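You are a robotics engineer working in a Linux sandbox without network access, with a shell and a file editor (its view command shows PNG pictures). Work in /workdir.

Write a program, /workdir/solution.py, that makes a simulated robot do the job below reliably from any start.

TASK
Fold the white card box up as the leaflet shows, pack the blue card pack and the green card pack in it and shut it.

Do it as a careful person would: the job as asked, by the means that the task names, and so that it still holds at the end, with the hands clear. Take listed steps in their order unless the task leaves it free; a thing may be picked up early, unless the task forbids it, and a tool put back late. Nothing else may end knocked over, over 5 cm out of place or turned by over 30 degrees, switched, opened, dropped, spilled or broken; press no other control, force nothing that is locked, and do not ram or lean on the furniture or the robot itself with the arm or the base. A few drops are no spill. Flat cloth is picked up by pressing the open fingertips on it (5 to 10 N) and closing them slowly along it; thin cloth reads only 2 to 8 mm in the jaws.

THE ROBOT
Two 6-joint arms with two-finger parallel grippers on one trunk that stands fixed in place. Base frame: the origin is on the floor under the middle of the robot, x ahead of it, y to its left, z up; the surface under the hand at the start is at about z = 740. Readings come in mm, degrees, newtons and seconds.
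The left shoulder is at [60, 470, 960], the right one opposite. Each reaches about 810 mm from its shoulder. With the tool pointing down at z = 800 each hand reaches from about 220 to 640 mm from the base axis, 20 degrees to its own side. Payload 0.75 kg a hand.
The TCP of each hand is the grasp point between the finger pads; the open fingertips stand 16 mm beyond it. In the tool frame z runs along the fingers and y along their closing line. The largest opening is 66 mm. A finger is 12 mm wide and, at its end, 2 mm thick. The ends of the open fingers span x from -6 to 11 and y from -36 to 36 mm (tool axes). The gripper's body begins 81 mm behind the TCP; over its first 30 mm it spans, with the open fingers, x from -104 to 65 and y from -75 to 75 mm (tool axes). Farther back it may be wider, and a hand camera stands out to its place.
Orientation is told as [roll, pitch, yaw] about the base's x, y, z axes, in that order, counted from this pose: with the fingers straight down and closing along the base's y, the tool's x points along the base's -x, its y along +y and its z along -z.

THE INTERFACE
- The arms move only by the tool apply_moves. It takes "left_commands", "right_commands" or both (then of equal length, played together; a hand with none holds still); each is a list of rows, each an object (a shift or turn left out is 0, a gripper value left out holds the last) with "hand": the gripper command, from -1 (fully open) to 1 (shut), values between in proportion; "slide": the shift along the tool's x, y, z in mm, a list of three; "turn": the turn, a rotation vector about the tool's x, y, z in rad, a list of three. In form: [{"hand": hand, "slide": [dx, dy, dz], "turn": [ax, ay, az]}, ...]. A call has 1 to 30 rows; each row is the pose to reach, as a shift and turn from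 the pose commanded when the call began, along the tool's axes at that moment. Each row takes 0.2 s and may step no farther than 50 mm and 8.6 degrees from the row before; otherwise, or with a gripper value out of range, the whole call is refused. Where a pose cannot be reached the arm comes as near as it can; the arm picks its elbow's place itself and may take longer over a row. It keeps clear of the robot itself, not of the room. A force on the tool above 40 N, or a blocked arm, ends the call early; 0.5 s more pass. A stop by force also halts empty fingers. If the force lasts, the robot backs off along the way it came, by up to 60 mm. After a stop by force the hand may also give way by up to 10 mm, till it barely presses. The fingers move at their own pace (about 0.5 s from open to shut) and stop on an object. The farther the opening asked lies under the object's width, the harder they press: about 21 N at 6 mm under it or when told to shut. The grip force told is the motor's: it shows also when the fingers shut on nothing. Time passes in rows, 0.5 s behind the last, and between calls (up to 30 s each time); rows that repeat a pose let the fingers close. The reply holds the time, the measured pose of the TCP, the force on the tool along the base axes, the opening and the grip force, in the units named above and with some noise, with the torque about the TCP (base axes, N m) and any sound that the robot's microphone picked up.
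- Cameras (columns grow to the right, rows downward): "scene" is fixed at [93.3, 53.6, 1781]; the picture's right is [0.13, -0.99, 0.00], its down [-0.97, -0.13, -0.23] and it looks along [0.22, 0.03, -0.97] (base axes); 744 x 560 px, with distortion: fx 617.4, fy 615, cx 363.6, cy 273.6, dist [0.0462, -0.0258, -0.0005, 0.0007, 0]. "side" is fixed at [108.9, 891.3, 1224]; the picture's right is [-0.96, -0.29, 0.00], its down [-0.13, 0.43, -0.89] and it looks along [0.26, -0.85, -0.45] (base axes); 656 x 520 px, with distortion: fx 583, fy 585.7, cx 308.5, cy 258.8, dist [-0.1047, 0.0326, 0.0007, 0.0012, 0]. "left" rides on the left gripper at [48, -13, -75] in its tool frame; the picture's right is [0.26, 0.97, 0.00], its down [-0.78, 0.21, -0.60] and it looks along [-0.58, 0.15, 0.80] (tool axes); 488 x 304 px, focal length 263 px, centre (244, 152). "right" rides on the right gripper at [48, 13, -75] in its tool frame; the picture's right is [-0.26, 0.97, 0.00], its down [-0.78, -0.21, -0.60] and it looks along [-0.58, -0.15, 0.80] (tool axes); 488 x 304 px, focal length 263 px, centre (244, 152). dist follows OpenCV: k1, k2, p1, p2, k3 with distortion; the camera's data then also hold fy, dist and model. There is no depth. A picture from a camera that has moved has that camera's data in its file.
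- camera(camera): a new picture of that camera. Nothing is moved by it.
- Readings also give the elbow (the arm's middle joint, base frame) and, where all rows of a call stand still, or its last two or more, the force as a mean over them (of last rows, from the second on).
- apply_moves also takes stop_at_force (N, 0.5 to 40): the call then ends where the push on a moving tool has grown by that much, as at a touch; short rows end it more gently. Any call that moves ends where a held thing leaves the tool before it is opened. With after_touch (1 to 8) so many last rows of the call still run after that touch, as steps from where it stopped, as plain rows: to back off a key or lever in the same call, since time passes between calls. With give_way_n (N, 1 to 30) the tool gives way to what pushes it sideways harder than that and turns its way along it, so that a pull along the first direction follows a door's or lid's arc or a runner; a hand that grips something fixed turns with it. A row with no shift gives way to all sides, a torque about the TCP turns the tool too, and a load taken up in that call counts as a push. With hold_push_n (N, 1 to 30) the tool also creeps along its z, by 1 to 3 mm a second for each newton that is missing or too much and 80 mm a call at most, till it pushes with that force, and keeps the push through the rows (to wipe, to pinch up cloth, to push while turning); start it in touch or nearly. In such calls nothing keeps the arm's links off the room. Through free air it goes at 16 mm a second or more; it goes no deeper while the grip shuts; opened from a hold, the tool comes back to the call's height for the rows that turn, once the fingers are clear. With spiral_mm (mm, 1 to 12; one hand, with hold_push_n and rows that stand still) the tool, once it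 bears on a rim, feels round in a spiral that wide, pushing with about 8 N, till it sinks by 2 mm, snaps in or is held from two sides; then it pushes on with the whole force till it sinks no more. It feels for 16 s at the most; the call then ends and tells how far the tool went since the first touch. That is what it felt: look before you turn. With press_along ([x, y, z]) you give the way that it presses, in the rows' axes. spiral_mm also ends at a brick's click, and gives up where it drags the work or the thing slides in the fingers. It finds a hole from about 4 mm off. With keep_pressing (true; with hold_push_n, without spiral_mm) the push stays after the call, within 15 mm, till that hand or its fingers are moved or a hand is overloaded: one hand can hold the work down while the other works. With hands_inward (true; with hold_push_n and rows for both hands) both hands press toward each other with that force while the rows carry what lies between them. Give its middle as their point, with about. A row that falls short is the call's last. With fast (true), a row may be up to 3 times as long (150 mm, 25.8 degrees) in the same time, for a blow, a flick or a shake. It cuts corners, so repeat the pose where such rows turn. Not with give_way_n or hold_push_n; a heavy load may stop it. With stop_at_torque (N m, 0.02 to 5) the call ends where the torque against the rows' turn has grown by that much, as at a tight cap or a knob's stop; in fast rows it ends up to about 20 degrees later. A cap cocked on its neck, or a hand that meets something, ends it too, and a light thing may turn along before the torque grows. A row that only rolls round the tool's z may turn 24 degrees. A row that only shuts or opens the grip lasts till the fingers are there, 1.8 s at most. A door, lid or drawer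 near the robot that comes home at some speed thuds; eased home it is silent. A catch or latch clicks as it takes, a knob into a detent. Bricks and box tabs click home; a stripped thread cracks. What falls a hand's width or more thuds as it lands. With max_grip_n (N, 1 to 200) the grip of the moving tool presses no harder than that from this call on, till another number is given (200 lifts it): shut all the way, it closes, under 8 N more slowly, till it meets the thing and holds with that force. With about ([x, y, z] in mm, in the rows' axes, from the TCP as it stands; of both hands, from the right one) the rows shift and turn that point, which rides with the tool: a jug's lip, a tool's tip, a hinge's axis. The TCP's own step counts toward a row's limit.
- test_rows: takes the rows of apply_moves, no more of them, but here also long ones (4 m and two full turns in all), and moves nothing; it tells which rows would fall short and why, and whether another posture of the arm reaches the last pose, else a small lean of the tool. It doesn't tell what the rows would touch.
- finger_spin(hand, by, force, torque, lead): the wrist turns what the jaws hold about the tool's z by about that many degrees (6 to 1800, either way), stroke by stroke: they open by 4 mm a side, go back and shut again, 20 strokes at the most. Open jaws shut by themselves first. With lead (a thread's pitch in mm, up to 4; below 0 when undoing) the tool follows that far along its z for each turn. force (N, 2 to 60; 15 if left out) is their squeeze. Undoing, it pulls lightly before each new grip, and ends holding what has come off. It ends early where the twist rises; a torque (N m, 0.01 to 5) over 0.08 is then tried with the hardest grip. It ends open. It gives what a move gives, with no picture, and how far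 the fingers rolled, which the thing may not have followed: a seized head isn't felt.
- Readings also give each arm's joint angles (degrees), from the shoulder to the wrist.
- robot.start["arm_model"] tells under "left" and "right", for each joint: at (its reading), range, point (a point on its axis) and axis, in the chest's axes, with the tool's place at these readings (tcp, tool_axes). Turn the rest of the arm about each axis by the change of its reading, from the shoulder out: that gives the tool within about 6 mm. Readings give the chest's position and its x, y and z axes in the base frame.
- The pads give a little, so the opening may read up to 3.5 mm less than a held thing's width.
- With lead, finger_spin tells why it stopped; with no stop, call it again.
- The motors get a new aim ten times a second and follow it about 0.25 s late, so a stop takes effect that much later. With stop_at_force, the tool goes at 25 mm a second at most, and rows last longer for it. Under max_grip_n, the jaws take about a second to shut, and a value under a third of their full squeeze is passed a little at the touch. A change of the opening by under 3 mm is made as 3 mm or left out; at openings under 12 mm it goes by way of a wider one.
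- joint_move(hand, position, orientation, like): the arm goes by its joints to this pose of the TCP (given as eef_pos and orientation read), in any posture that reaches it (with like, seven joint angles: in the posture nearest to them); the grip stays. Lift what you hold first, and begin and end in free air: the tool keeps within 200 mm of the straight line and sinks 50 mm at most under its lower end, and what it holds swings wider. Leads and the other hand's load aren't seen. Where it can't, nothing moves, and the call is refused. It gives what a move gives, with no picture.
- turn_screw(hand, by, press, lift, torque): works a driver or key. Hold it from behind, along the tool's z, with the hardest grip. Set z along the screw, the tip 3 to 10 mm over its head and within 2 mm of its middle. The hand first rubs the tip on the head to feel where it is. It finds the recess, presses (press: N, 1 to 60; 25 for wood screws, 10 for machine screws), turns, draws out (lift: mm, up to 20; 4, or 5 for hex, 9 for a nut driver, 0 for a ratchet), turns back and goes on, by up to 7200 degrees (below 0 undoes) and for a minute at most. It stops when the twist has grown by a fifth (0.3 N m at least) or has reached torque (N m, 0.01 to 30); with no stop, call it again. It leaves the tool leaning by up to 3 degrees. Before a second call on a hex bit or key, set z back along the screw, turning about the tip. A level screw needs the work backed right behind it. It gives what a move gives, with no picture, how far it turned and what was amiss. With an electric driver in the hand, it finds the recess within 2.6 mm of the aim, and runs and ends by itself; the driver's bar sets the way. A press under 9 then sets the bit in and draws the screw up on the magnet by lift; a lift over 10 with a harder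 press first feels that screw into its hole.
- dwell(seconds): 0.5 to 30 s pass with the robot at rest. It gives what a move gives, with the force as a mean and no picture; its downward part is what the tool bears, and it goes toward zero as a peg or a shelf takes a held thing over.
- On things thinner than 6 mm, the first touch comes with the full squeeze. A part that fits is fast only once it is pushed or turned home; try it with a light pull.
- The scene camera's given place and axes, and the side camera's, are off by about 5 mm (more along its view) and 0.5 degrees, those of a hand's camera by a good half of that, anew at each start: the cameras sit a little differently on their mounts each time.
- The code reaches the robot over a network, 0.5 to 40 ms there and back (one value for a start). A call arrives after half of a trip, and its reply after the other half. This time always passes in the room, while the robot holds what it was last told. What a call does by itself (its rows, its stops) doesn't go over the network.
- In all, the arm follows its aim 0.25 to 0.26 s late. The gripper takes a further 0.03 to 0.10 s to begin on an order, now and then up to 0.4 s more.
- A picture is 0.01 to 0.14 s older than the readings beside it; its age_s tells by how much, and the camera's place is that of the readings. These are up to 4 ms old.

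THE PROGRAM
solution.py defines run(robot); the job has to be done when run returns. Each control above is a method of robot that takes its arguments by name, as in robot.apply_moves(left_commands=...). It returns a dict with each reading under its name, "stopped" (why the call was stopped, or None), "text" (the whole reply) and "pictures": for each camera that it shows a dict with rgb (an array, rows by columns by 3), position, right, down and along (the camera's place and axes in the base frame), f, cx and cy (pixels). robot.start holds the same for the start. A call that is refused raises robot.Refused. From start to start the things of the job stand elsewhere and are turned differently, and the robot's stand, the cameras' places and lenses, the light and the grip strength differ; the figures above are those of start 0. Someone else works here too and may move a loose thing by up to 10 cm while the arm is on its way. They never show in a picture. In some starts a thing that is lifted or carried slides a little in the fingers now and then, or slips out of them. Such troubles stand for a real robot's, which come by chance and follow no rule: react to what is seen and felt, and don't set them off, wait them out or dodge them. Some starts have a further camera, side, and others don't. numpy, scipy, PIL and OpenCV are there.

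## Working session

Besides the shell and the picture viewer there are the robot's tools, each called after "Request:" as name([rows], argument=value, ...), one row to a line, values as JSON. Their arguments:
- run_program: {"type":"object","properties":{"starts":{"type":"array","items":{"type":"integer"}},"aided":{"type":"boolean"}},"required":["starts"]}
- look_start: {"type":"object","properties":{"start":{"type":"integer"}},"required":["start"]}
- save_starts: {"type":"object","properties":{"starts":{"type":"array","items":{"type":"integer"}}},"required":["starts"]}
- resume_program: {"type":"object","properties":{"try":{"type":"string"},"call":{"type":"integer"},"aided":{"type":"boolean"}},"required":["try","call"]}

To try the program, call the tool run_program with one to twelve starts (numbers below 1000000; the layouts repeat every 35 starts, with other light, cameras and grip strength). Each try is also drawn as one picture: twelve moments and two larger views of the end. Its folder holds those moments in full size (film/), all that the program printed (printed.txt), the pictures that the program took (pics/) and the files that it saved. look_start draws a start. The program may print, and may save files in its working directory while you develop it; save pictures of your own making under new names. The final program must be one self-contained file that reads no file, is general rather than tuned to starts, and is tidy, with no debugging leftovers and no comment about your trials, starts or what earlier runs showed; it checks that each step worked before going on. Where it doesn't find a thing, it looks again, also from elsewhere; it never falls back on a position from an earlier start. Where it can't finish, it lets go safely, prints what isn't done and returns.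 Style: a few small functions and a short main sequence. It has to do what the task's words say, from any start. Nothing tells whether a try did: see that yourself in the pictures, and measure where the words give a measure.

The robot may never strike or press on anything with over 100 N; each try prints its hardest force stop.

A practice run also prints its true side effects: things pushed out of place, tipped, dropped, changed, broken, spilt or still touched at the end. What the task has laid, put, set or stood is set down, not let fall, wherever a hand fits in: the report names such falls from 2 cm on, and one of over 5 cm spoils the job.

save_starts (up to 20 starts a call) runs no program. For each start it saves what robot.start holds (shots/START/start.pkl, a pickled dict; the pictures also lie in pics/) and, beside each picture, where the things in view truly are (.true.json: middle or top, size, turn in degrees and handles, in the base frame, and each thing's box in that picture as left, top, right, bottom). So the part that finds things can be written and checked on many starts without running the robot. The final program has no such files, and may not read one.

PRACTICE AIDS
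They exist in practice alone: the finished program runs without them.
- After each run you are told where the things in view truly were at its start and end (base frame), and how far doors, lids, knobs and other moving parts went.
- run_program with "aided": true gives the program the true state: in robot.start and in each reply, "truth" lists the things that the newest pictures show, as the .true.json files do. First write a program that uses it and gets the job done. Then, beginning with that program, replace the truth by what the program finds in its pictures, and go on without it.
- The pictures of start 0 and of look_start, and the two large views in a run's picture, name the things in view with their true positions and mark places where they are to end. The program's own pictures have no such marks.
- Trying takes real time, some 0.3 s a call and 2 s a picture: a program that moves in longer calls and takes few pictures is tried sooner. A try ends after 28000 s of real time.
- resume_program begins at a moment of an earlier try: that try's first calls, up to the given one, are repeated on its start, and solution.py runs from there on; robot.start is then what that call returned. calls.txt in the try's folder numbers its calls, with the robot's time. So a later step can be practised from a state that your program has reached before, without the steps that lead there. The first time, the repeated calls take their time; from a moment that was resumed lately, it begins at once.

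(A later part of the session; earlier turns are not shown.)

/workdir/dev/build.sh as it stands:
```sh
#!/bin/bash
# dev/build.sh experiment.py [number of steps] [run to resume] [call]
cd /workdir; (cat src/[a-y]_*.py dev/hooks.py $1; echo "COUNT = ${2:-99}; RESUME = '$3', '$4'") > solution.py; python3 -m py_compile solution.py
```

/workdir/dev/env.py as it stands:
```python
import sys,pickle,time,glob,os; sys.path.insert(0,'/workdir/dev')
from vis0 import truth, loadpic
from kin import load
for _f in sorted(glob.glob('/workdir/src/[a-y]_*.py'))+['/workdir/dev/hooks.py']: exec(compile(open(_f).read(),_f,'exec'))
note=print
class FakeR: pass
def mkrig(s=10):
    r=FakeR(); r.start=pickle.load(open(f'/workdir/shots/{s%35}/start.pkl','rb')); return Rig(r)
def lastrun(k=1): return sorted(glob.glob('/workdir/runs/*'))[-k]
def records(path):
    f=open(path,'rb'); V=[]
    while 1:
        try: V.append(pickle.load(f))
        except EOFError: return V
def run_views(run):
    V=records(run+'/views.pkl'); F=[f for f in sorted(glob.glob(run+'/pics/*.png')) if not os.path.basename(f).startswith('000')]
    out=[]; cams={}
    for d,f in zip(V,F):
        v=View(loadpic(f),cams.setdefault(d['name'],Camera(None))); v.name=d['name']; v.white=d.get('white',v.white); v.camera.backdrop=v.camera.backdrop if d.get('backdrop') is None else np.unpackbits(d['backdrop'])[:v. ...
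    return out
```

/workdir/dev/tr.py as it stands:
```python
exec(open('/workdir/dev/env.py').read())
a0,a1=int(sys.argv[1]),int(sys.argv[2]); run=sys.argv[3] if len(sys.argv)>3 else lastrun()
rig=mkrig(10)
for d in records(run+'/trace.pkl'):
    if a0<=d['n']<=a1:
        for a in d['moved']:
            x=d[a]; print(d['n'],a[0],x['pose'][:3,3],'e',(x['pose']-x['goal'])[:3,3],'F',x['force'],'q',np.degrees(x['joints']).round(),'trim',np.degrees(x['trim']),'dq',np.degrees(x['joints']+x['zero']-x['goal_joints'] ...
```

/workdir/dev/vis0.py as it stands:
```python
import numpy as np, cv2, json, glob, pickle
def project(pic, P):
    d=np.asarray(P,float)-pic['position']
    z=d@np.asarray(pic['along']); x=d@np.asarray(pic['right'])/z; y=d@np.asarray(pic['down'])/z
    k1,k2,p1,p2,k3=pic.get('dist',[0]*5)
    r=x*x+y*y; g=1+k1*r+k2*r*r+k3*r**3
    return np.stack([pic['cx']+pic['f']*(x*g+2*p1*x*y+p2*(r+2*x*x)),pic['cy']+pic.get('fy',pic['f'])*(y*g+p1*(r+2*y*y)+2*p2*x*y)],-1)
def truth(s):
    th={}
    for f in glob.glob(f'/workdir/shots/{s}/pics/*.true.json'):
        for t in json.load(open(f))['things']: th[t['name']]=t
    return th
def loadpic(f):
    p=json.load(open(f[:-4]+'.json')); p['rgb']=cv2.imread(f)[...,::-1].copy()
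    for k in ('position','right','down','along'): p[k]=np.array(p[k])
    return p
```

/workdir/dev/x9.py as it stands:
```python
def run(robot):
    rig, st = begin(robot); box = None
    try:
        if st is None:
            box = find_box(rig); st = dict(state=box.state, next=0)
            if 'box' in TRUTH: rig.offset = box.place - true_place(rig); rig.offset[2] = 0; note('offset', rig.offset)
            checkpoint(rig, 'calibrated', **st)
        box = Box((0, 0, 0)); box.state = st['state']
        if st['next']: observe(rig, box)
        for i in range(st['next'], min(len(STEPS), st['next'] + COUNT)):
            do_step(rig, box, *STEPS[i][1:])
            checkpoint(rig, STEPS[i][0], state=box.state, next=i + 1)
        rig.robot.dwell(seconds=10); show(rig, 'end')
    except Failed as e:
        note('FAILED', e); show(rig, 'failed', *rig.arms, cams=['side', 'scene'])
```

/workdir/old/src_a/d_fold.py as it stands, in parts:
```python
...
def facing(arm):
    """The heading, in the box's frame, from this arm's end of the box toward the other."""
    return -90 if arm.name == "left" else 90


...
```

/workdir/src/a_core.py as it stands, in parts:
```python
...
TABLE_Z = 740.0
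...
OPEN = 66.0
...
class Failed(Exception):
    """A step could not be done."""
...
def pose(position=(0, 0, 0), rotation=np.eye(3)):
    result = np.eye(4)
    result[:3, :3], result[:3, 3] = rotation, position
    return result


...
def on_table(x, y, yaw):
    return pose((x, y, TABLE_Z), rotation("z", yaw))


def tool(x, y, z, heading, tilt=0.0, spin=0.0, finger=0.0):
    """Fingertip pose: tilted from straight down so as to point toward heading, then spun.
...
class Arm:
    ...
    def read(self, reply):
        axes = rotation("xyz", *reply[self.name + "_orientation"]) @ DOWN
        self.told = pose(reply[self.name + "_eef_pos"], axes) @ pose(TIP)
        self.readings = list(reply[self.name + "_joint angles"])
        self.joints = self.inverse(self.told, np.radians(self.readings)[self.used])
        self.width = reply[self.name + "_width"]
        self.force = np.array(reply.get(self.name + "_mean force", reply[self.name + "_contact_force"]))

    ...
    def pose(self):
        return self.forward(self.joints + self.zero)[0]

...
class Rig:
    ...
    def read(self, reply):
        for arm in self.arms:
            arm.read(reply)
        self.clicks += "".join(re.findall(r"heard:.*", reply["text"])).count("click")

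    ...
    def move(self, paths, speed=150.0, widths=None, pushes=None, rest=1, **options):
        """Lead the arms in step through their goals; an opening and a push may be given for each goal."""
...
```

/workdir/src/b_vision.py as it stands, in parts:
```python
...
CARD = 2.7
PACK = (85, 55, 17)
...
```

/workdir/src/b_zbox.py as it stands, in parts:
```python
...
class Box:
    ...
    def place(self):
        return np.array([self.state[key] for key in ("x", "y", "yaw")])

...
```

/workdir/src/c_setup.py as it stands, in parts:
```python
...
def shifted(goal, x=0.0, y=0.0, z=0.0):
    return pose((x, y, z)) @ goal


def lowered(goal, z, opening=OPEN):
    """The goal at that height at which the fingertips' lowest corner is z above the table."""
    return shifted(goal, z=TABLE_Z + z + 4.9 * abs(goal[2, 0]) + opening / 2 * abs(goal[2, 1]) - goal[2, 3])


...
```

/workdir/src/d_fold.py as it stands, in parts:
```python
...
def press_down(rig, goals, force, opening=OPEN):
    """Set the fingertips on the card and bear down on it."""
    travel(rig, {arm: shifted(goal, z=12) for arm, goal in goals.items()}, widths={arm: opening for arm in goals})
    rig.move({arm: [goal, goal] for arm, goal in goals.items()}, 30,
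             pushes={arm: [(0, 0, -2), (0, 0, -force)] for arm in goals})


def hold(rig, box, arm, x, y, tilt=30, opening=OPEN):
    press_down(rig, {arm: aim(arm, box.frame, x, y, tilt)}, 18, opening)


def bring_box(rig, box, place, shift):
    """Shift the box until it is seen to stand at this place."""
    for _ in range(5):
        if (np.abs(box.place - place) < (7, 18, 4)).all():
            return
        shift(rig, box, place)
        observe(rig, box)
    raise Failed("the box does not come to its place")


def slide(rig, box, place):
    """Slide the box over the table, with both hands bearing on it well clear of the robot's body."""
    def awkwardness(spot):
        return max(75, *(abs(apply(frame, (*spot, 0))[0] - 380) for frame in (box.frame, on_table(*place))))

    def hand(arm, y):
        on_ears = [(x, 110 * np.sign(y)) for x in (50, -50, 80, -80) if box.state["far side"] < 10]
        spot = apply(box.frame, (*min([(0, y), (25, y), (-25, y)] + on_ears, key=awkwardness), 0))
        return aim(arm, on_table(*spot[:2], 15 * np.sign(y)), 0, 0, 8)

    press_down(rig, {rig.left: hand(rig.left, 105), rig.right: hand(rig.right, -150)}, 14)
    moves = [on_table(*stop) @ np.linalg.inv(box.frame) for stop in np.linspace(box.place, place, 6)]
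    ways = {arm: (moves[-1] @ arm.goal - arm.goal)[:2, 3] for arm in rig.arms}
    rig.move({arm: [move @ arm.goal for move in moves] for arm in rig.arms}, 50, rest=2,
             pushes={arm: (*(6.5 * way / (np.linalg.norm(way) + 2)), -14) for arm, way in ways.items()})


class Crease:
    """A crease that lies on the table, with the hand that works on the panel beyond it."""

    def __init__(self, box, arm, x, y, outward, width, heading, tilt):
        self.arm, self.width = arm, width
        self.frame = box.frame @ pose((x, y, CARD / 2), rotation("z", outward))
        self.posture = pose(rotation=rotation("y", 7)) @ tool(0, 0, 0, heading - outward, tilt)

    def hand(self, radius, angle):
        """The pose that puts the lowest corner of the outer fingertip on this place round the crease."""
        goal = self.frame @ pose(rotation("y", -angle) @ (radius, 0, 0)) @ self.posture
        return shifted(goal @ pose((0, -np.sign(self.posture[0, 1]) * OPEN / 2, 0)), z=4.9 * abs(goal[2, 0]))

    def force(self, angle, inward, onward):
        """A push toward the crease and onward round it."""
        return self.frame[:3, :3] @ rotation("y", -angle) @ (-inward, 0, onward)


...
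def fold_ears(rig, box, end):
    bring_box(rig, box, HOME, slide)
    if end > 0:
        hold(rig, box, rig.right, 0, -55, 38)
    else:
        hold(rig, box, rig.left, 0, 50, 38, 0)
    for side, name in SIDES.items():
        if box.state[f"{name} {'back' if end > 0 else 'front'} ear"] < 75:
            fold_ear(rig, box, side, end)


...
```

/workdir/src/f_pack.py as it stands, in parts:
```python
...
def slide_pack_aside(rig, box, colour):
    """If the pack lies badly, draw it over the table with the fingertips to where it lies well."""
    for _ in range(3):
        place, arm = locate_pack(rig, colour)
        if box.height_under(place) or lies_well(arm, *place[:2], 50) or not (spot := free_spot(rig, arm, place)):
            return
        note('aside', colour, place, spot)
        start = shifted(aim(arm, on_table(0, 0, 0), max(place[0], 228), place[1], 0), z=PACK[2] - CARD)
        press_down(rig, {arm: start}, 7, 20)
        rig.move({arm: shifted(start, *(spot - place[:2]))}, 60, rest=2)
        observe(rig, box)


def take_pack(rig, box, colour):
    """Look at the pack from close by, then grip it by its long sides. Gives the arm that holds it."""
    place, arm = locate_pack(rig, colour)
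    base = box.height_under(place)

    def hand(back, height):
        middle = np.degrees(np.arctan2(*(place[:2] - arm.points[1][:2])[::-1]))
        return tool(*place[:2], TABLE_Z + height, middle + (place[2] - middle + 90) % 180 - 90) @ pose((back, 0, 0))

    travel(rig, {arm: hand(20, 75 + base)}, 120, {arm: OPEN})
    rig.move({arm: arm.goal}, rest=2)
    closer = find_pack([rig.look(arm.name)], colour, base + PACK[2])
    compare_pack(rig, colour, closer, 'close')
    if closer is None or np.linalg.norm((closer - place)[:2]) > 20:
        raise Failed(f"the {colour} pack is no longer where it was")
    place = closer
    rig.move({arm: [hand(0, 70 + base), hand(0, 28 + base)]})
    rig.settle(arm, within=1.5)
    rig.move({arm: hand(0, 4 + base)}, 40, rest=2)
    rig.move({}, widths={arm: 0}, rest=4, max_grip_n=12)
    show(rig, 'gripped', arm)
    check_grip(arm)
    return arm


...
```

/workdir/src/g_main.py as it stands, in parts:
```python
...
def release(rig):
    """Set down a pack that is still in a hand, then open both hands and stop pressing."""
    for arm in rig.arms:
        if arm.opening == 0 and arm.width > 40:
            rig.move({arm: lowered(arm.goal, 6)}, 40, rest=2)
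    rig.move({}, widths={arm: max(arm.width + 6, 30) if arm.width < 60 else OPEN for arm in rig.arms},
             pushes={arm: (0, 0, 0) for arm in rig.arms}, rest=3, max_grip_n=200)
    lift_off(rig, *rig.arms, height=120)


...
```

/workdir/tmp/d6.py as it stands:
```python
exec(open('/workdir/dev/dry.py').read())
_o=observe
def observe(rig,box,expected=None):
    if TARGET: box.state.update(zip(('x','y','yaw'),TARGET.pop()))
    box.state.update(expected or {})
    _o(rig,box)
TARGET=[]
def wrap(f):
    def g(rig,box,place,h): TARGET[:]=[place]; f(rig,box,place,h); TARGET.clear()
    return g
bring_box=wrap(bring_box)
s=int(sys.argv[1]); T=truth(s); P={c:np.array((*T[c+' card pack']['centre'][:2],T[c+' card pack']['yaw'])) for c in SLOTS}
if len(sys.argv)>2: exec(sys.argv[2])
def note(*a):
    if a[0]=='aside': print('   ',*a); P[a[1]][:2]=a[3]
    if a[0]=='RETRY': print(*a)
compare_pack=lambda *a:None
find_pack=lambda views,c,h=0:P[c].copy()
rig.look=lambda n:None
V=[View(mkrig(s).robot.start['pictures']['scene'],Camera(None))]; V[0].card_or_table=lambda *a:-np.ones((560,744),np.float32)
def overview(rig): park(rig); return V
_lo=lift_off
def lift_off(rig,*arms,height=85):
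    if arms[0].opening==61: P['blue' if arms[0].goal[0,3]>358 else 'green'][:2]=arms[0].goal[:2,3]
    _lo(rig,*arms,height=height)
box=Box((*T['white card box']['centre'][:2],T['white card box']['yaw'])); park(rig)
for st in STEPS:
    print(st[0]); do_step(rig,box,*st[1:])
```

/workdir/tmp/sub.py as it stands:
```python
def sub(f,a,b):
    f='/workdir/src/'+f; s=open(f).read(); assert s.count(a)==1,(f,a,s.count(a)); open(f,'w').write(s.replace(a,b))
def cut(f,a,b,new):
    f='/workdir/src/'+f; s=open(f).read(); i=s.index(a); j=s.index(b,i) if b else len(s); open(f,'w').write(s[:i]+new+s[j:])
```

View /workdir/runs/052_start20/film.png

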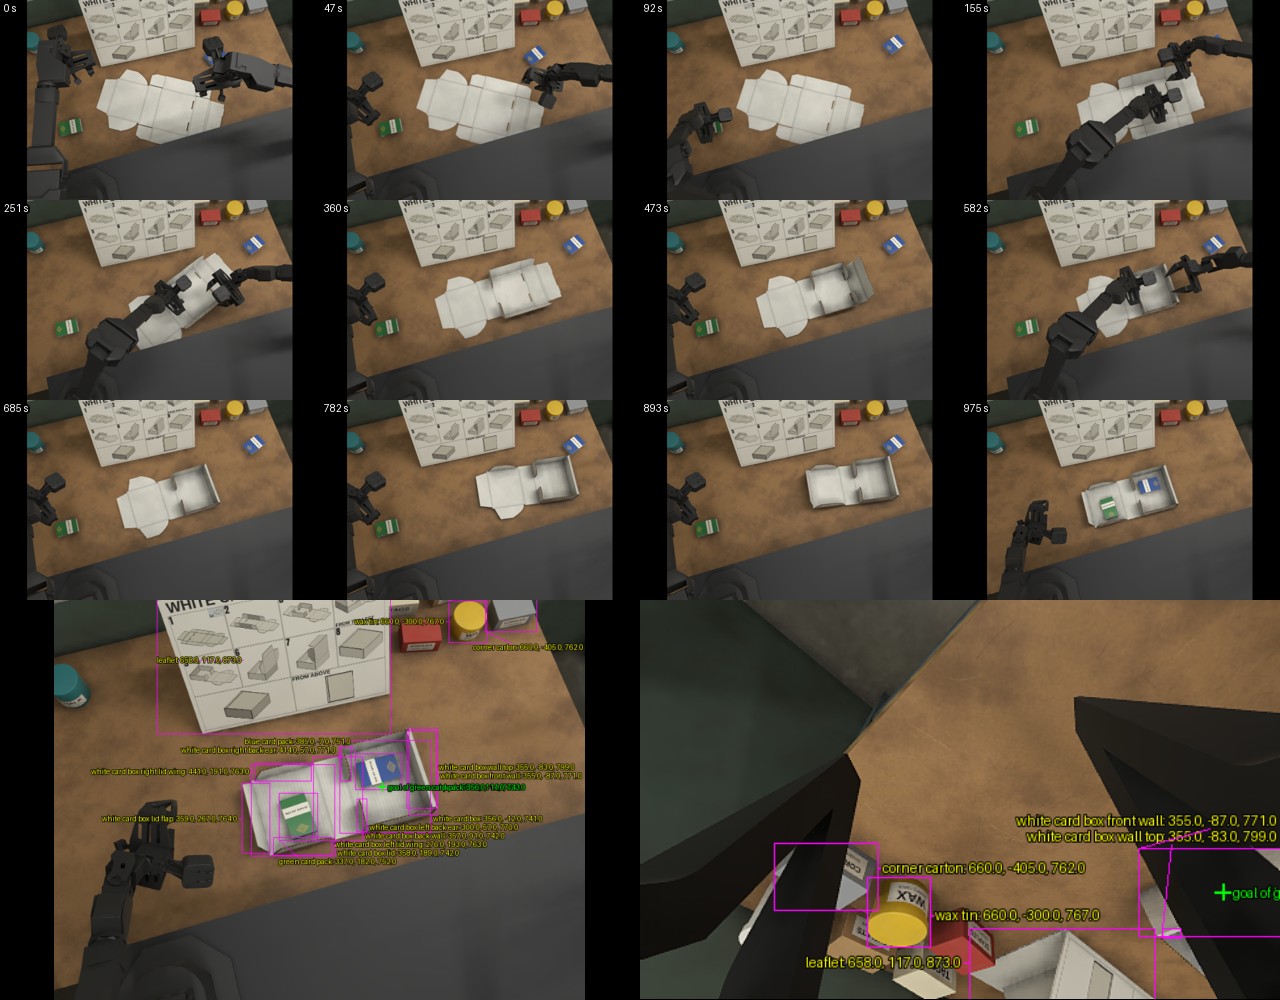

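```bash
cd /workdir && dev/log.sh 21 '.' 355 382 | cut -c1-200 | grep -v near; dev/log.sh 18 '.' 360 385 | cut -c1-200| grep -v near;  dev/log.sh 31 'observe|aside|pack' 0 93 | cut -c1-200; sed -n 360,366p runs/052_start21/calls.txt
```

```text
===== runs/052_start21
358 pack green close [499. 508. 1.5] err[ 0.3 -2. -0.5]
362 gripped L[498.1 506.6 3. ] e[-0.9 -1.4 -1. ] F[-5 -3 21] w0 | box[359 -10 741] 0 t0 eFF=90 F=90 rim=93 in=86 wF=89 wN=90 flap=67
367 [357.5 -10. -0. ] err[-0.2 -1. -0. ]
RETRY the pack is not in the fingers []
367 pack green [540. 462. 7.5] err[-1.7 -0. 1.5]
370 pack green close [541. 460. 6.] err[-0.7 -2. 0. ]
373 gripped L[538.7 460.5 2. ] e[-2.3 0.5 -2. ] F[0 0 4] w55 | eFB=92 B=8
376 set L[323.5 0. 5.3] e[-3. 2. -1.4] F[-1 1 5] w55 | SF=90 SN=90 eNB=94
381 [352.8 -10.2 -0. ] err[-0.9 -0.3 -0. ]
381 pack green [324. -2. 90.] err[ 1.3 -1. -1. ]
381 [352.8 -10.2 -0. ] err[-0.9 -0.3 -0. ]
checkpoints 35 76 104 136 156 177 204 224 239 250 280 315 333 355 382 413 least fit 0.9
===== runs/052_start18
361 pack green close [488. 498. 112.5] err[ 4.9 -2.1 -0.5]
365 gripped L[486.9 498.3 3.2] e[-1.1 0.3 -0.8] F[0 0 2] w55 | box[356 -4 741] 0 t0 F=90 rim=94 in=85 B=8 wF=88 wN=89 flap=69
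 !! call 366 ['stopped in row 4 (left hand): the held thing left the tool; the commanded pose is now the measured one']
374 [357.8 -12.4 -0. ] err[-0.3 -3.5 -0. ]
RETRY the pack is not in the fingers []
377 pack green close [488. 497. 112.5] err[ 4.9 -3.1 0.5]
381 gripped L[488.1 497.1 2.1] e[ 0.1 0.1 -1.9] F[0 0 1] w55 | 
384 set L[322.6 -0.9 2.7] e[-4.2 3.5 -4. ] F[-3 4 4] w55 | SF=90 SN=90 eFB=92 eNB=94
checkpoints 35 77 111 143 163 184 210 230 245 256 286 317 335 358 390 421 least fit 0.95
===== runs/052_start31
35 pack blue [ 509. -186. 97.5] err[4. 3.9 0.5]
aside blue [ 509. -186. 97.5] (np.float64(510.0), np.float64(-340.0))
41 [386.5 207.6 -27.3] err[-0.5 0.5 0.7]
41 pack blue [ 510. -335. 97.5] err[5. 3.9 0.5]
41 pack green [311. 465. 75.] err[-3. -3.1 0. ]
aside green [311. 465. 75.] (np.float64(310.0), np.float64(525.0))
47 [386.5 207.6 -27.3] err[-0.5 0.5 0.7]
47 pack green [311. 496. 75.] err[-3. -2.1 0. ]
aside green [311. 496. 75.] (np.float64(310.0), np.float64(525.0))
53 [386.5 207.6 -27.3] err[-0.5 0.5 0.7]
53 pack green [311. 507. 76.5] err[-3. -2.1 1.5]
aside green [311. 507. 76.5] (np.float64(310.0), np.float64(525.0))
59 [386.5 207.6 -27.3] err[-0.5 0.5 0.7]
65 [333.6 26.5 -6.7] err[2.6 1.4 0.5]
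71 [323.4 -6. -1.8] err[3.5 0.8 0.2]
92 [322.2 -10.1 -3.1] err[2.2 0.8 0.9] SF:82
93 pack green [311. 521. 76.5] err[-3. -2.1 0.5]
checkpoints 35 93 127 159 179 200 226 246 261 272 302 334 352 374 390 421 least fit 0.84
360 939.0 s apply_moves
361 940.8 s apply_moves
362 946.5 s apply_moves
363 948.2 s apply_moves
364 950.1 s apply_moves
365 953.3 s apply_moves
366 953.3 s camera
```

```bash
cd /workdir && python3 dev/tr.py 356 364 runs/052_start21; python3 - <<'Q'
exec(open('/workdir/dev/env.py').read())
for d in records('runs/052_start21/trace.pkl'):
    if 355<=d['n']<=365: t=d['truth'].get('green card pack'); print(d['n'],t and (t['centre'],t['yaw']))
Q
grep -h -A3 aside runs/05[12]*/log.txt | grep -E "aside|pack" | sed 's/np.float64//g; s/err.*//' | tr -s ' ' | awk '/aside/{if(a)print a; a=$0; c=$2; next} $3==c{print a, "->", $4,$5,$6,$7; a=""}' | head -30;  grep -h -E "gripped|set [RL]" runs/05[12]*/log.txt | sed 's/|.*//' | tr -s ' ' | awk '{printf "%s; ", $0}' | sed 's/[0-9]* gripped/g/g; s/[0-9]* set/s/g; s/ e\[[^]]*\]//g'
```

```text
356 l [475.  509.  815.6] e [-2.   0.5  0.6] F [0.2 0.5 1.4] q [ -4.  25. 102.  -3.  53.  -5.] trim [0. 0. 0. 0. 0. 0.] dq [ 0.  -0.3  0.3 -0.3  0.1  0.3] 801
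357 l [474.5 509.2 814.2] e [-2.5  0.7 -0.8] F [-0.6  0.1  1.1] q [ -4.  25. 102.  -3.  53.  -5.] trim [0. 0. 0. 0. 0. 0.] dq [-0.1 -0.1  0.3 -0.2  0.1  0.2] 801
359 l [499.3 509.7 768.8] e [0.3 1.7 0.8] F [-0.2  0.1  0.8] q [-4. 33. 97. -3. 48. -5.] trim [0. 0. 0. 0. 0. 0.] dq [-0.2 -0.1 -0.  -0.1  0.   0.1] 810
360 l [498.3 507.9 767.8] e [-0.7 -0.1 -0.2] F [ 0.4 -0.5  1.3] q [-4. 33. 97. -3. 48. -5.] trim [ 0.1  0.1  0.   0.1 -0.  -0. ] dq [ 0.1 -0.1  0.2 -0.1 -0.1  0. ] 808
361 l [502.3 507.6 757.8] e [ 3.3 -0.4 13.8] F [-10.5   0.2  27.9] q [-4. 35. 97. -2. 46. -6.] trim [ 0.1  0.1  0.   0.1 -0.  -0. ] dq [ 0.1 -1.8  0.1 -0.   0.7 -1.3] 811
362 l [498.1 506.6 743. ] e [-0.9 -1.4 -1. ] F [-4.9 -3.  20.6] q [-4. 37. 97. -2. 45. -5.] trim [ 0.1  0.1  0.   0.1 -0.  -0. ] dq [ 0.2  0.1  0.2 -0.  -0.1 -0. ] 812
363 l [498.2 507.8 743. ] e [-0.8 -0.2 -1. ] F [0.3 0.3 2.1] q [-4. 37. 97. -2. 45. -5.] trim [ 0.1  0.1  0.   0.1 -0.  -0. ] dq [ 0.   0.1  0.  -0.   0.1  0. ] 815
363 r [ 380.2 -470.2  931.3] e [ 0.2 -0.2  1.3] F [ 2.6 -0.1 -0.4] q [  1.  -3. 116.  -2.  66. -60.] trim [0. 0. 0. 0. 0. 0.] dq [-0.  -0.3  0.  -0.  -0.1 -0.4] 815
364 l [499.1 505.7 858.8] e [ 0.1 -2.3 -1.2] F [ 0.3  0.  -1.5] q [-4. 24. 93. -2. 62. -5.] trim [ 0.1  0.1  0.   0.1 -0.  -0. ] dq [ 0.1  0.1  0.1  0.3 -0.2 -0.2] 797
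364 r [ 380.2 -470.2  931.3] e [ 0.2 -0.2  1.3] F [ 2.  -0.5  0.1] q [  1.  -3. 116.  -2.  66. -60.] trim [0. 0. 0. 0. 0. 0.] dq [-0.  -0.3  0.  -0.  -0.1 -0.4] 797
356 ([500.0, 509.0, 748.0], 2.0)
357 ([500.0, 509.0, 748.0], 2.0)
359 ([535.0, 462.0, 748.0], 4.0)
360 ([535.0, 462.0, 748.0], 4.0)
361 ([538.0, 461.0, 748.0], 3.0)
362 ([543.0, 464.0, 748.0], 4.0)
363 ([543.0, 461.0, 748.0], 6.0)
364 ([543.0, 461.0, 748.0], 6.0)
365 ([543.0, 461.0, 748.0], 6.0)
aside blue [ 402. -280. 69.] ((485.0), (-340.0)) -> [ 480. -335. 70.5]
aside green [472. 382. 103.5] ((485.0), (400.0)) -> [558. 377. 105.] 
aside green [558. 377. 105.] ((560.0), (400.0))
aside blue [ 294. -219. 1.5] ((485.0), (-340.0)) -> [ 484. -336. 3.]
aside blue [ 355. -203. 105.] ((485.0), (-340.0)) -> [ 481. -334. 105.]
aside blue [ 364. -212. 33.] ((485.0), (-340.0)) -> [ 482. -331. 34.5]
aside green [336. 473. 150.] ((335.0), (525.0)) -> [337. 518. 150.] 
aside blue [ 355. -263. 165.] ((485.0), (-340.0)) -> [ 301. -268. 165.]
aside blue [ 301. -268. 165.] ((300.0), (-420.0)) -> [ 301. -416. 163.5]
aside blue [ 438. -288. 19.5] ((485.0), (-340.0)) -> [ 486. -337. 19.5]
aside blue [ 355. -204. 105.] ((485.0), (-340.0)) -> [ 482. -334. 105.]
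aside blue [ 403. -139. 36.] ((485.0), (-340.0)) -> [ 482. -330. 36.]
aside blue [ 488. -155. 112.5] ((490.0), (-340.0)) -> [ 491. -332. 112.5]
aside green [348. 508. 88.5] ((350.0), (525.0)) -> [350. 523. 90.] 
aside blue [ 450. -304. 45.] ((485.0), (-340.0)) -> [ 485. -337. 45.]
aside blue [ 501. -254. 63.] ((500.0), (-340.0)) -> [ 499. -336. 64.5]
aside blue [ 509. -186. 97.5] ((510.0), (-340.0)) -> [ 510. -335. 97.5]
aside green [311. 465. 75.] ((310.0), (525.0)) -> [311. 496. 75.] 
aside green [311. 496. 75.] ((310.0), (525.0)) -> [311. 507. 76.5] 
g R[ 479.7 -340. 3.8] F[0 0 1] w55 ; g R[ 479.6 -342. 1.6] F[1 1 4] w55 ; s R[388.3 -4.3 6.4] F[-2 -2 6] w55 ; g L[561.1 393.7 1.4] F[-1 0 3] w55 ; s L[324.5 -7. 5.5] F[-1 1 6] w55 ; g R[ 486.6 -336.9 2.7] F[-1 0 2] w55 ; s R[385.3 -4.6 4.2] F[-2 -2 4] w55 ; g L[357.9 567.6 3.3] F[0 0 4] w55 ; s L[324.2 -3.4 6.4] F[-1 1 6] w55 ; g R[ 480.1 -333. 2.7] F[0 0 3] w55 ; s R[384.7 -5.2 6.3] F[-1 -1 8] w55 ; g L[333.4 515.7 3.3] F[0 0 0] w55 ; s L[324.4 -2.9 6.2] F[-1 1 5] w55 ; g R[ 301.1 -420.5 1.9] F[0 0 3] w55 ; s R[385.4 -4.2 5.2] F[ 0 -1 8] w55 ; g L[286.3 399.1 3. ] F[1 0 1] w55 ; s L[323.8 -2.2 6.1] F[-2 3 6] w55 ; g R[ 488.5 -338.1 2.7] F[-1 0 1] w55 ; s R[386.2 -2.5 4.8] F[-1 -1 10] w55 ; g L[538.2 470.6 3.7] F[1 0 1] w55 ; s L[326.2 -0.4 11. ] F[-2 4 13] w55 ; g R[ 482. -337.4 2.3] F[1 0 4] w55 ; s R[387.2 -5.4 5.7] F[-2 -2 8] w55 ; g L[486.9 498.3 3.2] F[0 0 2] w55 ; g L[488.1 497.1 2.1] F[0 0 1] w55 ; s L[322.6 -0.9 2.7] F[-3 4 4] w55 ; g R[ 479.8 -331.7 3.9] F[0 0 3] w55 ; g R[ 482.1 -330. 3. ] F[-1 0 1] w55 ; s R[386.2 -2.5 7.4] F[-3 -5 9] w55 ; g L[426.9 513.7 4.2] F[1 0 2] w55 ; s L[325. 0.2 8.7] F[-2 3 9] w55 ; g R[ 490.2 -333.6 2.8] F[0 0 2] w55 ; s R[387.4 -4.5 4.9] F[-4 -5 6] w55 ; g L[348.5 527.1 3.7] F[0 0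 2] w55 ; g R[ 485.2 -338. 3.3] F[0 0 2] w55 ; s R[385.5 -4.7 4.5] F[-3 -3 5] w55 ; g L[498.1 506.6 3. ] F[-5 -3 21] w0 ; g L[538.7 460.5 2. ] F[0 0 4] w55 ; s L[323.5 0. 5.3] F[-1 1 5] w55 ; g R[ 501. -336.9 3.4] F[0 0 2] w55 ; s R[387.8 -0.2 7.2] F[-1 -2 7] w55 ; g L[427.6 522.8 3.2] F[1 0 2] w55 ; s L[326.1 1. 7.9] F[-1 2 8] w55 ; g R[ 509.5 -339.5 4.6] F[0 0 1] w55 ; s R[386.9 -6. 8.7] F[-3 -4 9] w55 ; g L[309.8 526.2 4.6] F[0 1 2] w55 ; s L[325.3 -2.9 8.2] F[-1 3 8] w55 ; 
```

```bash
cd /workdir && python3 - <<'Q'
exec(open('tmp/sub.py').read())
f='f_pack.py'
sub(f,'''        middle = np.degrees(np.arctan2(*(place[:2] - arm.points[1][:2])[::-1]))
        return tool(*place[:2], TABLE_Z + height, middle + (place[2] - middle + 90) % 180 - 90) @ pose((back, 0, 0))
''','''        least = facing(arm) / 3 - 90
        return tool(*place[:2], TABLE_Z + height, least + (place[2] - least) % 180) @ pose((back, 0, 0))
''')
sub(f,'''    rig.move({}, widths={arm: 0}, rest=4, max_grip_n=12)
''','''    if (arm.pose - arm.goal)[2, 3] > 7:
        raise Failed("a finger has come down on something")
    rig.move({}, widths={arm: 0}, rest=4, max_grip_n=12)
''')
sub(f,'''        press_down(rig, {arm: start}, 7, 20)
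        rig.move({arm: shifted(start, *(spot - place[:2]))}, 60, rest=2)
''','''        drag(rig, {arm: [start, shifted(start, *(spot - place[:2]))]}, 8, 0.25, 20)
''')
f='d_fold.py'
cut(f,'    press_down(rig, {rig.left: hand(','class Crease','''    hands = {rig.left: hand(rig.left, 105), rig.right: hand(rig.right, -150)}
    moves = [on_table(*stop) @ np.linalg.inv(box.frame) for stop in np.linspace(box.place, place, 6)]
    drag(rig, {arm: [move @ start for move in moves] for arm, start in hands.items()}, 14, 0.46)


''')
sub(f,'''def bring_box(''','''def drag(rig, paths, force, friction, opening=OPEN):
    """Bear down at the start of each path and draw what lies under the fingertips along it."""
    press_down(rig, {arm: path[0] for arm, path in paths.items()}, force, opening)
    ways = {arm: (path[-1] - path[0])[:2, 3] for arm, path in paths.items()}
    rig.move(paths, 50, rest=2,
             pushes={arm: force * np.r_[friction * way / (np.linalg.norm(way) + 2), -1] for arm, way in ways.items()})


def bring_box(''')
Q
python3 dev/tr.py 42 51 runs/052_start31 | grep ' l '; python3 dev/tr.py 36 39 runs/052_start31 | grep ' r '; python3 dev/tr.py 60 62 runs/052_start31
```

```text
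42 l [310.5 465.4 770.2] e [-0.5  0.4  1.2] F [-0.1  0.1  1.5] q [  3.   8. 142.  -1.  29. -86.] trim [0. 0. 0. 0. 0. 0.] dq [ 0.1 -0.3  0.1 -0.5  0.1  0.4] 730
43 l [307.6 465.1 755.3] e [-3.4  0.1 -1.7] F [-0.3 -0.3  4.6] q [  3.  12. 143.  -1.  26. -86.] trim [0. 0. 0. 0. 0. 0.] dq [ 0.2  0.2  0.4 -0.4 -0.2  0.5] 732
44 l [307.6 523.6 755.4] e [-2.4 -1.4 -1.6] F [-2.2 -1.1  2.4] q [ -10.   12.  142.   -1.   26. -100.] trim [0. 0. 0. 0. 0. 0.] dq [ 0.4  0.2  0.3 -0.5 -0.1  0.5] 790
45 l [379.8 519.8 929.9] e [-0.2 -0.2 -0.1] F [-3.1  0.  -0.8] q [ -7.  -2. 115.  -1.  67. -67.] trim [0. 0. 0. 0. 0. 0.] dq [-0.  -0.   0.1  0.1 -0.   0.2] 775
48 l [310.4 496.  769.6] e [-0.6 -0.   0.6] F [ 0.9 -0.7  1.9] q [ -4.   9. 142.  -1.  29. -94.] trim [0. 0. 0. 0. 0. 0.] dq [-0.  -0.2  0.1  0.1  0.2 -0.1] 760
49 l [307.9 495.5 755.4] e [-3.1 -0.5 -1.6] F [-0.8  1.2  5.3] q [ -4.  12. 142.  -1.  26. -94.] trim [0. 0. 0. 0. 0. 0.] dq [ 0.1  0.2  0.4 -0.1 -0.2  0.1] 762
50 l [307.4 524.3 755.8] e [-2.6 -0.7 -1.2] F [-1.7 -0.2  0.7] q [ -11.   12.  142.   -1.   26. -100.] trim [0. 0. 0. 0. 0. 0.] dq [ 0.1  0.1  0.3 -0.2 -0.1  0.1] 791
51 l [380.5 520.6 930.2] e [0.5 0.6 0.2] F [-2.8 -0.8 -0.3] q [ -7.  -2. 115.  -1.  67. -67.] trim [0. 0. 0. 0. 0. 0.] dq [-0.1  0.  -0.1 -0.  -0.   0. ] 776
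36 r [ 508.1 -184.5  768.6] e [-0.9  1.5 -0.4] F [0.5 0.3 1.8] q [ 32.  47.  69.   3.  65. -58.] trim [0. 0. 0. 0. 0. 0.] dq [ 0.2 -0.   0.1  0.  -0.2 -0.1] 508
37 r [ 506.5 -185.4  754.8] e [-2.5  0.6 -2.2] F [ 0.  -1.2 10.5] q [ 32.  49.  69.   3.  64. -58.] trim [0. 0. 0. 0. 0. 0.] dq [ 0.2  0.1  0.2 -0.  -0.  -0.1] 511
38 r [ 506.7 -336.6  754.5] e [-3.3  3.4 -2.5] F [4.4 2.4 1.1] q [ 16.  38.  90.   3.  54. -74.] trim [0. 0. 0. 0. 0. 0.] dq [0.5 0.3 0.  0.1 0.3 0.1] 658
39 r [ 380.8 -470.2  930.1] e [ 0.8 -0.2  0.1] F [ 2.8 -0.4  0.2] q [ -1.  -3. 116.   3.  68. -60.] trim [0. 0. 0. 0. 0. 0.] dq [ 0.   0.  -0.  -0.1 -0.2 -0. ] 777
60 l [434.8 301.4 755.7] e [0.1 0.5 0.3] F [ 0.8 -0.4  1.7] q [ 22.  28. 110.  10.  37. -61.] trim [0. 0. 0. 0. 0. 0.] dq [ 0.  -0.1  0.  -0.4 -0.   0.2] 91
60 r [316.3  74.  756.6] e [-1.4 -0.3  1.1] F [0.6 0.6 0.9] q [ 63.  57.  53.   5.  62. -13.] trim [0. 0. 0. 0. 0. 0.] dq [ 0.1 -0.3  0.3 -0.   0.1 -0.5] 91
61 l [432.6 301.4 741.3] e [-2.1  0.5 -2.1] F [ 1.  -0.6 14.8] q [ 22.  30. 110.  10.  35. -62.] trim [0. 0. 0. 0. 0. 0.] dq [ 0.1  0.2  0.3  0.  -0.2 -0.4] 89
61 r [316.3  73.5 743.4] e [-1.3 -0.9 -0.1] F [-0.4 -0.9 19.8] q [ 63.  58.  53.   5.  61. -12.] trim [0. 0. 0. 0. 0. 0.] dq [ 0.1 -0.3  0.6  0.1 -0.2 -0.2] 89
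62 l [319.3  97.2 742.7] e [ 1.3  2.2 -0.6] F [ 1.8  9.9 17.4] q [ 57.  34. 101.  -3.  36.  10.] trim [0. 0. 0. 0. 0. 0.] dq [-0.3  0.1  0.   0.1  0.2 -0.5] 94
62 r [ 318.5 -164.3  742.8] e [ 0.5 -4.3 -0.8] F [ 1.7  5.8 10.6] q [ 45.  28. 114.  17.  35. -69.] trim [0. 0. 0. 0. 0. 0.] dq [-0.4  0.   0.1 -0.6  0.5 -0.7] 94
```

```bash
cd /workdir && python3 - <<'Q'
exec(open('tmp/sub.py').read())
sub('f_pack.py',"z=PACK[2] - CARD)","z=PACK[2] - 4.5)")
sub('d_fold.py',"hold(rig, box, rig.left, 0, 50, 38, 0)","hold(rig, box, rig.left, 0, 57, 38, 0)")
sub('g_main.py','''            rig.move({arm: lowered(arm.goal, 6)}, 40, rest=2)
''','''            with suppress(Failed):
                rig.move({arm: lowered(arm.goal, 5)}, 25, stop_at_force=15)
''')
s=open('dev/x9.py').read()
s=s.replace("        if st is None:\n","        if st is None:\n            note('calib cameras', list(rig.cameras))\n            if round(robot.start['left_eef_pos'][0] * 10) % 2: rig.cameras.pop('side', None); note('calib without side')\n")
open('dev/x9.py','w').write(s)
Q
python3 tmp/d6.py 20 | tr '\n' ' ' | tr -s ' '; dev/build.sh dev/x9.py
```

```text
raise the far side aside blue [ 486. -157. -69.] (np.float64(485.0), np.float64(-340.0)) .. {'Rleaf': 9} raise the near side held {'Lwrist': 10} .. {'Lwrist': 10} parked {'Lwrist': 10} fold the back ears in ear {'Lwrist': 11} ear {'Lwrist': 11} fold the front ears in ear {'Rwrist': 8} ear {'Rwrist': 9} raise the front lifted {'Rtable': 11} under {'Rtable': 11} parked {'step': 10} roll the front in and lock its tabs seated {'Rjump': 9, 'hands': 11} square the back ears ear {'Lwrist': 11} ear {'Lwrist': 11} raise the back lifted {'Ltable': 11} under {'Ltable': 11} parked {'step': 10} lay the lid open fold the far wing in beside {'Lleaf': 10} held {'hands':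 10} .. {'hands': 11} fold the near wing in held {'hands': 10} .. {'hands': 11} fold the flap in lifted {'Ltable': 11} under {'Ltable': 11} held {'Ltable': 11} flap {'Ltable': 7} parked {'step': 11} pack the blue pack parked {'step': 10} set {'Rlimit': 9} .. {'step': 10, 'Rlimit': 9} pack the green pack shut the lid lifted {'Ltable': 11} under {'Ltable': 11} over {'step': 11, 'Ltable': 11} 
```

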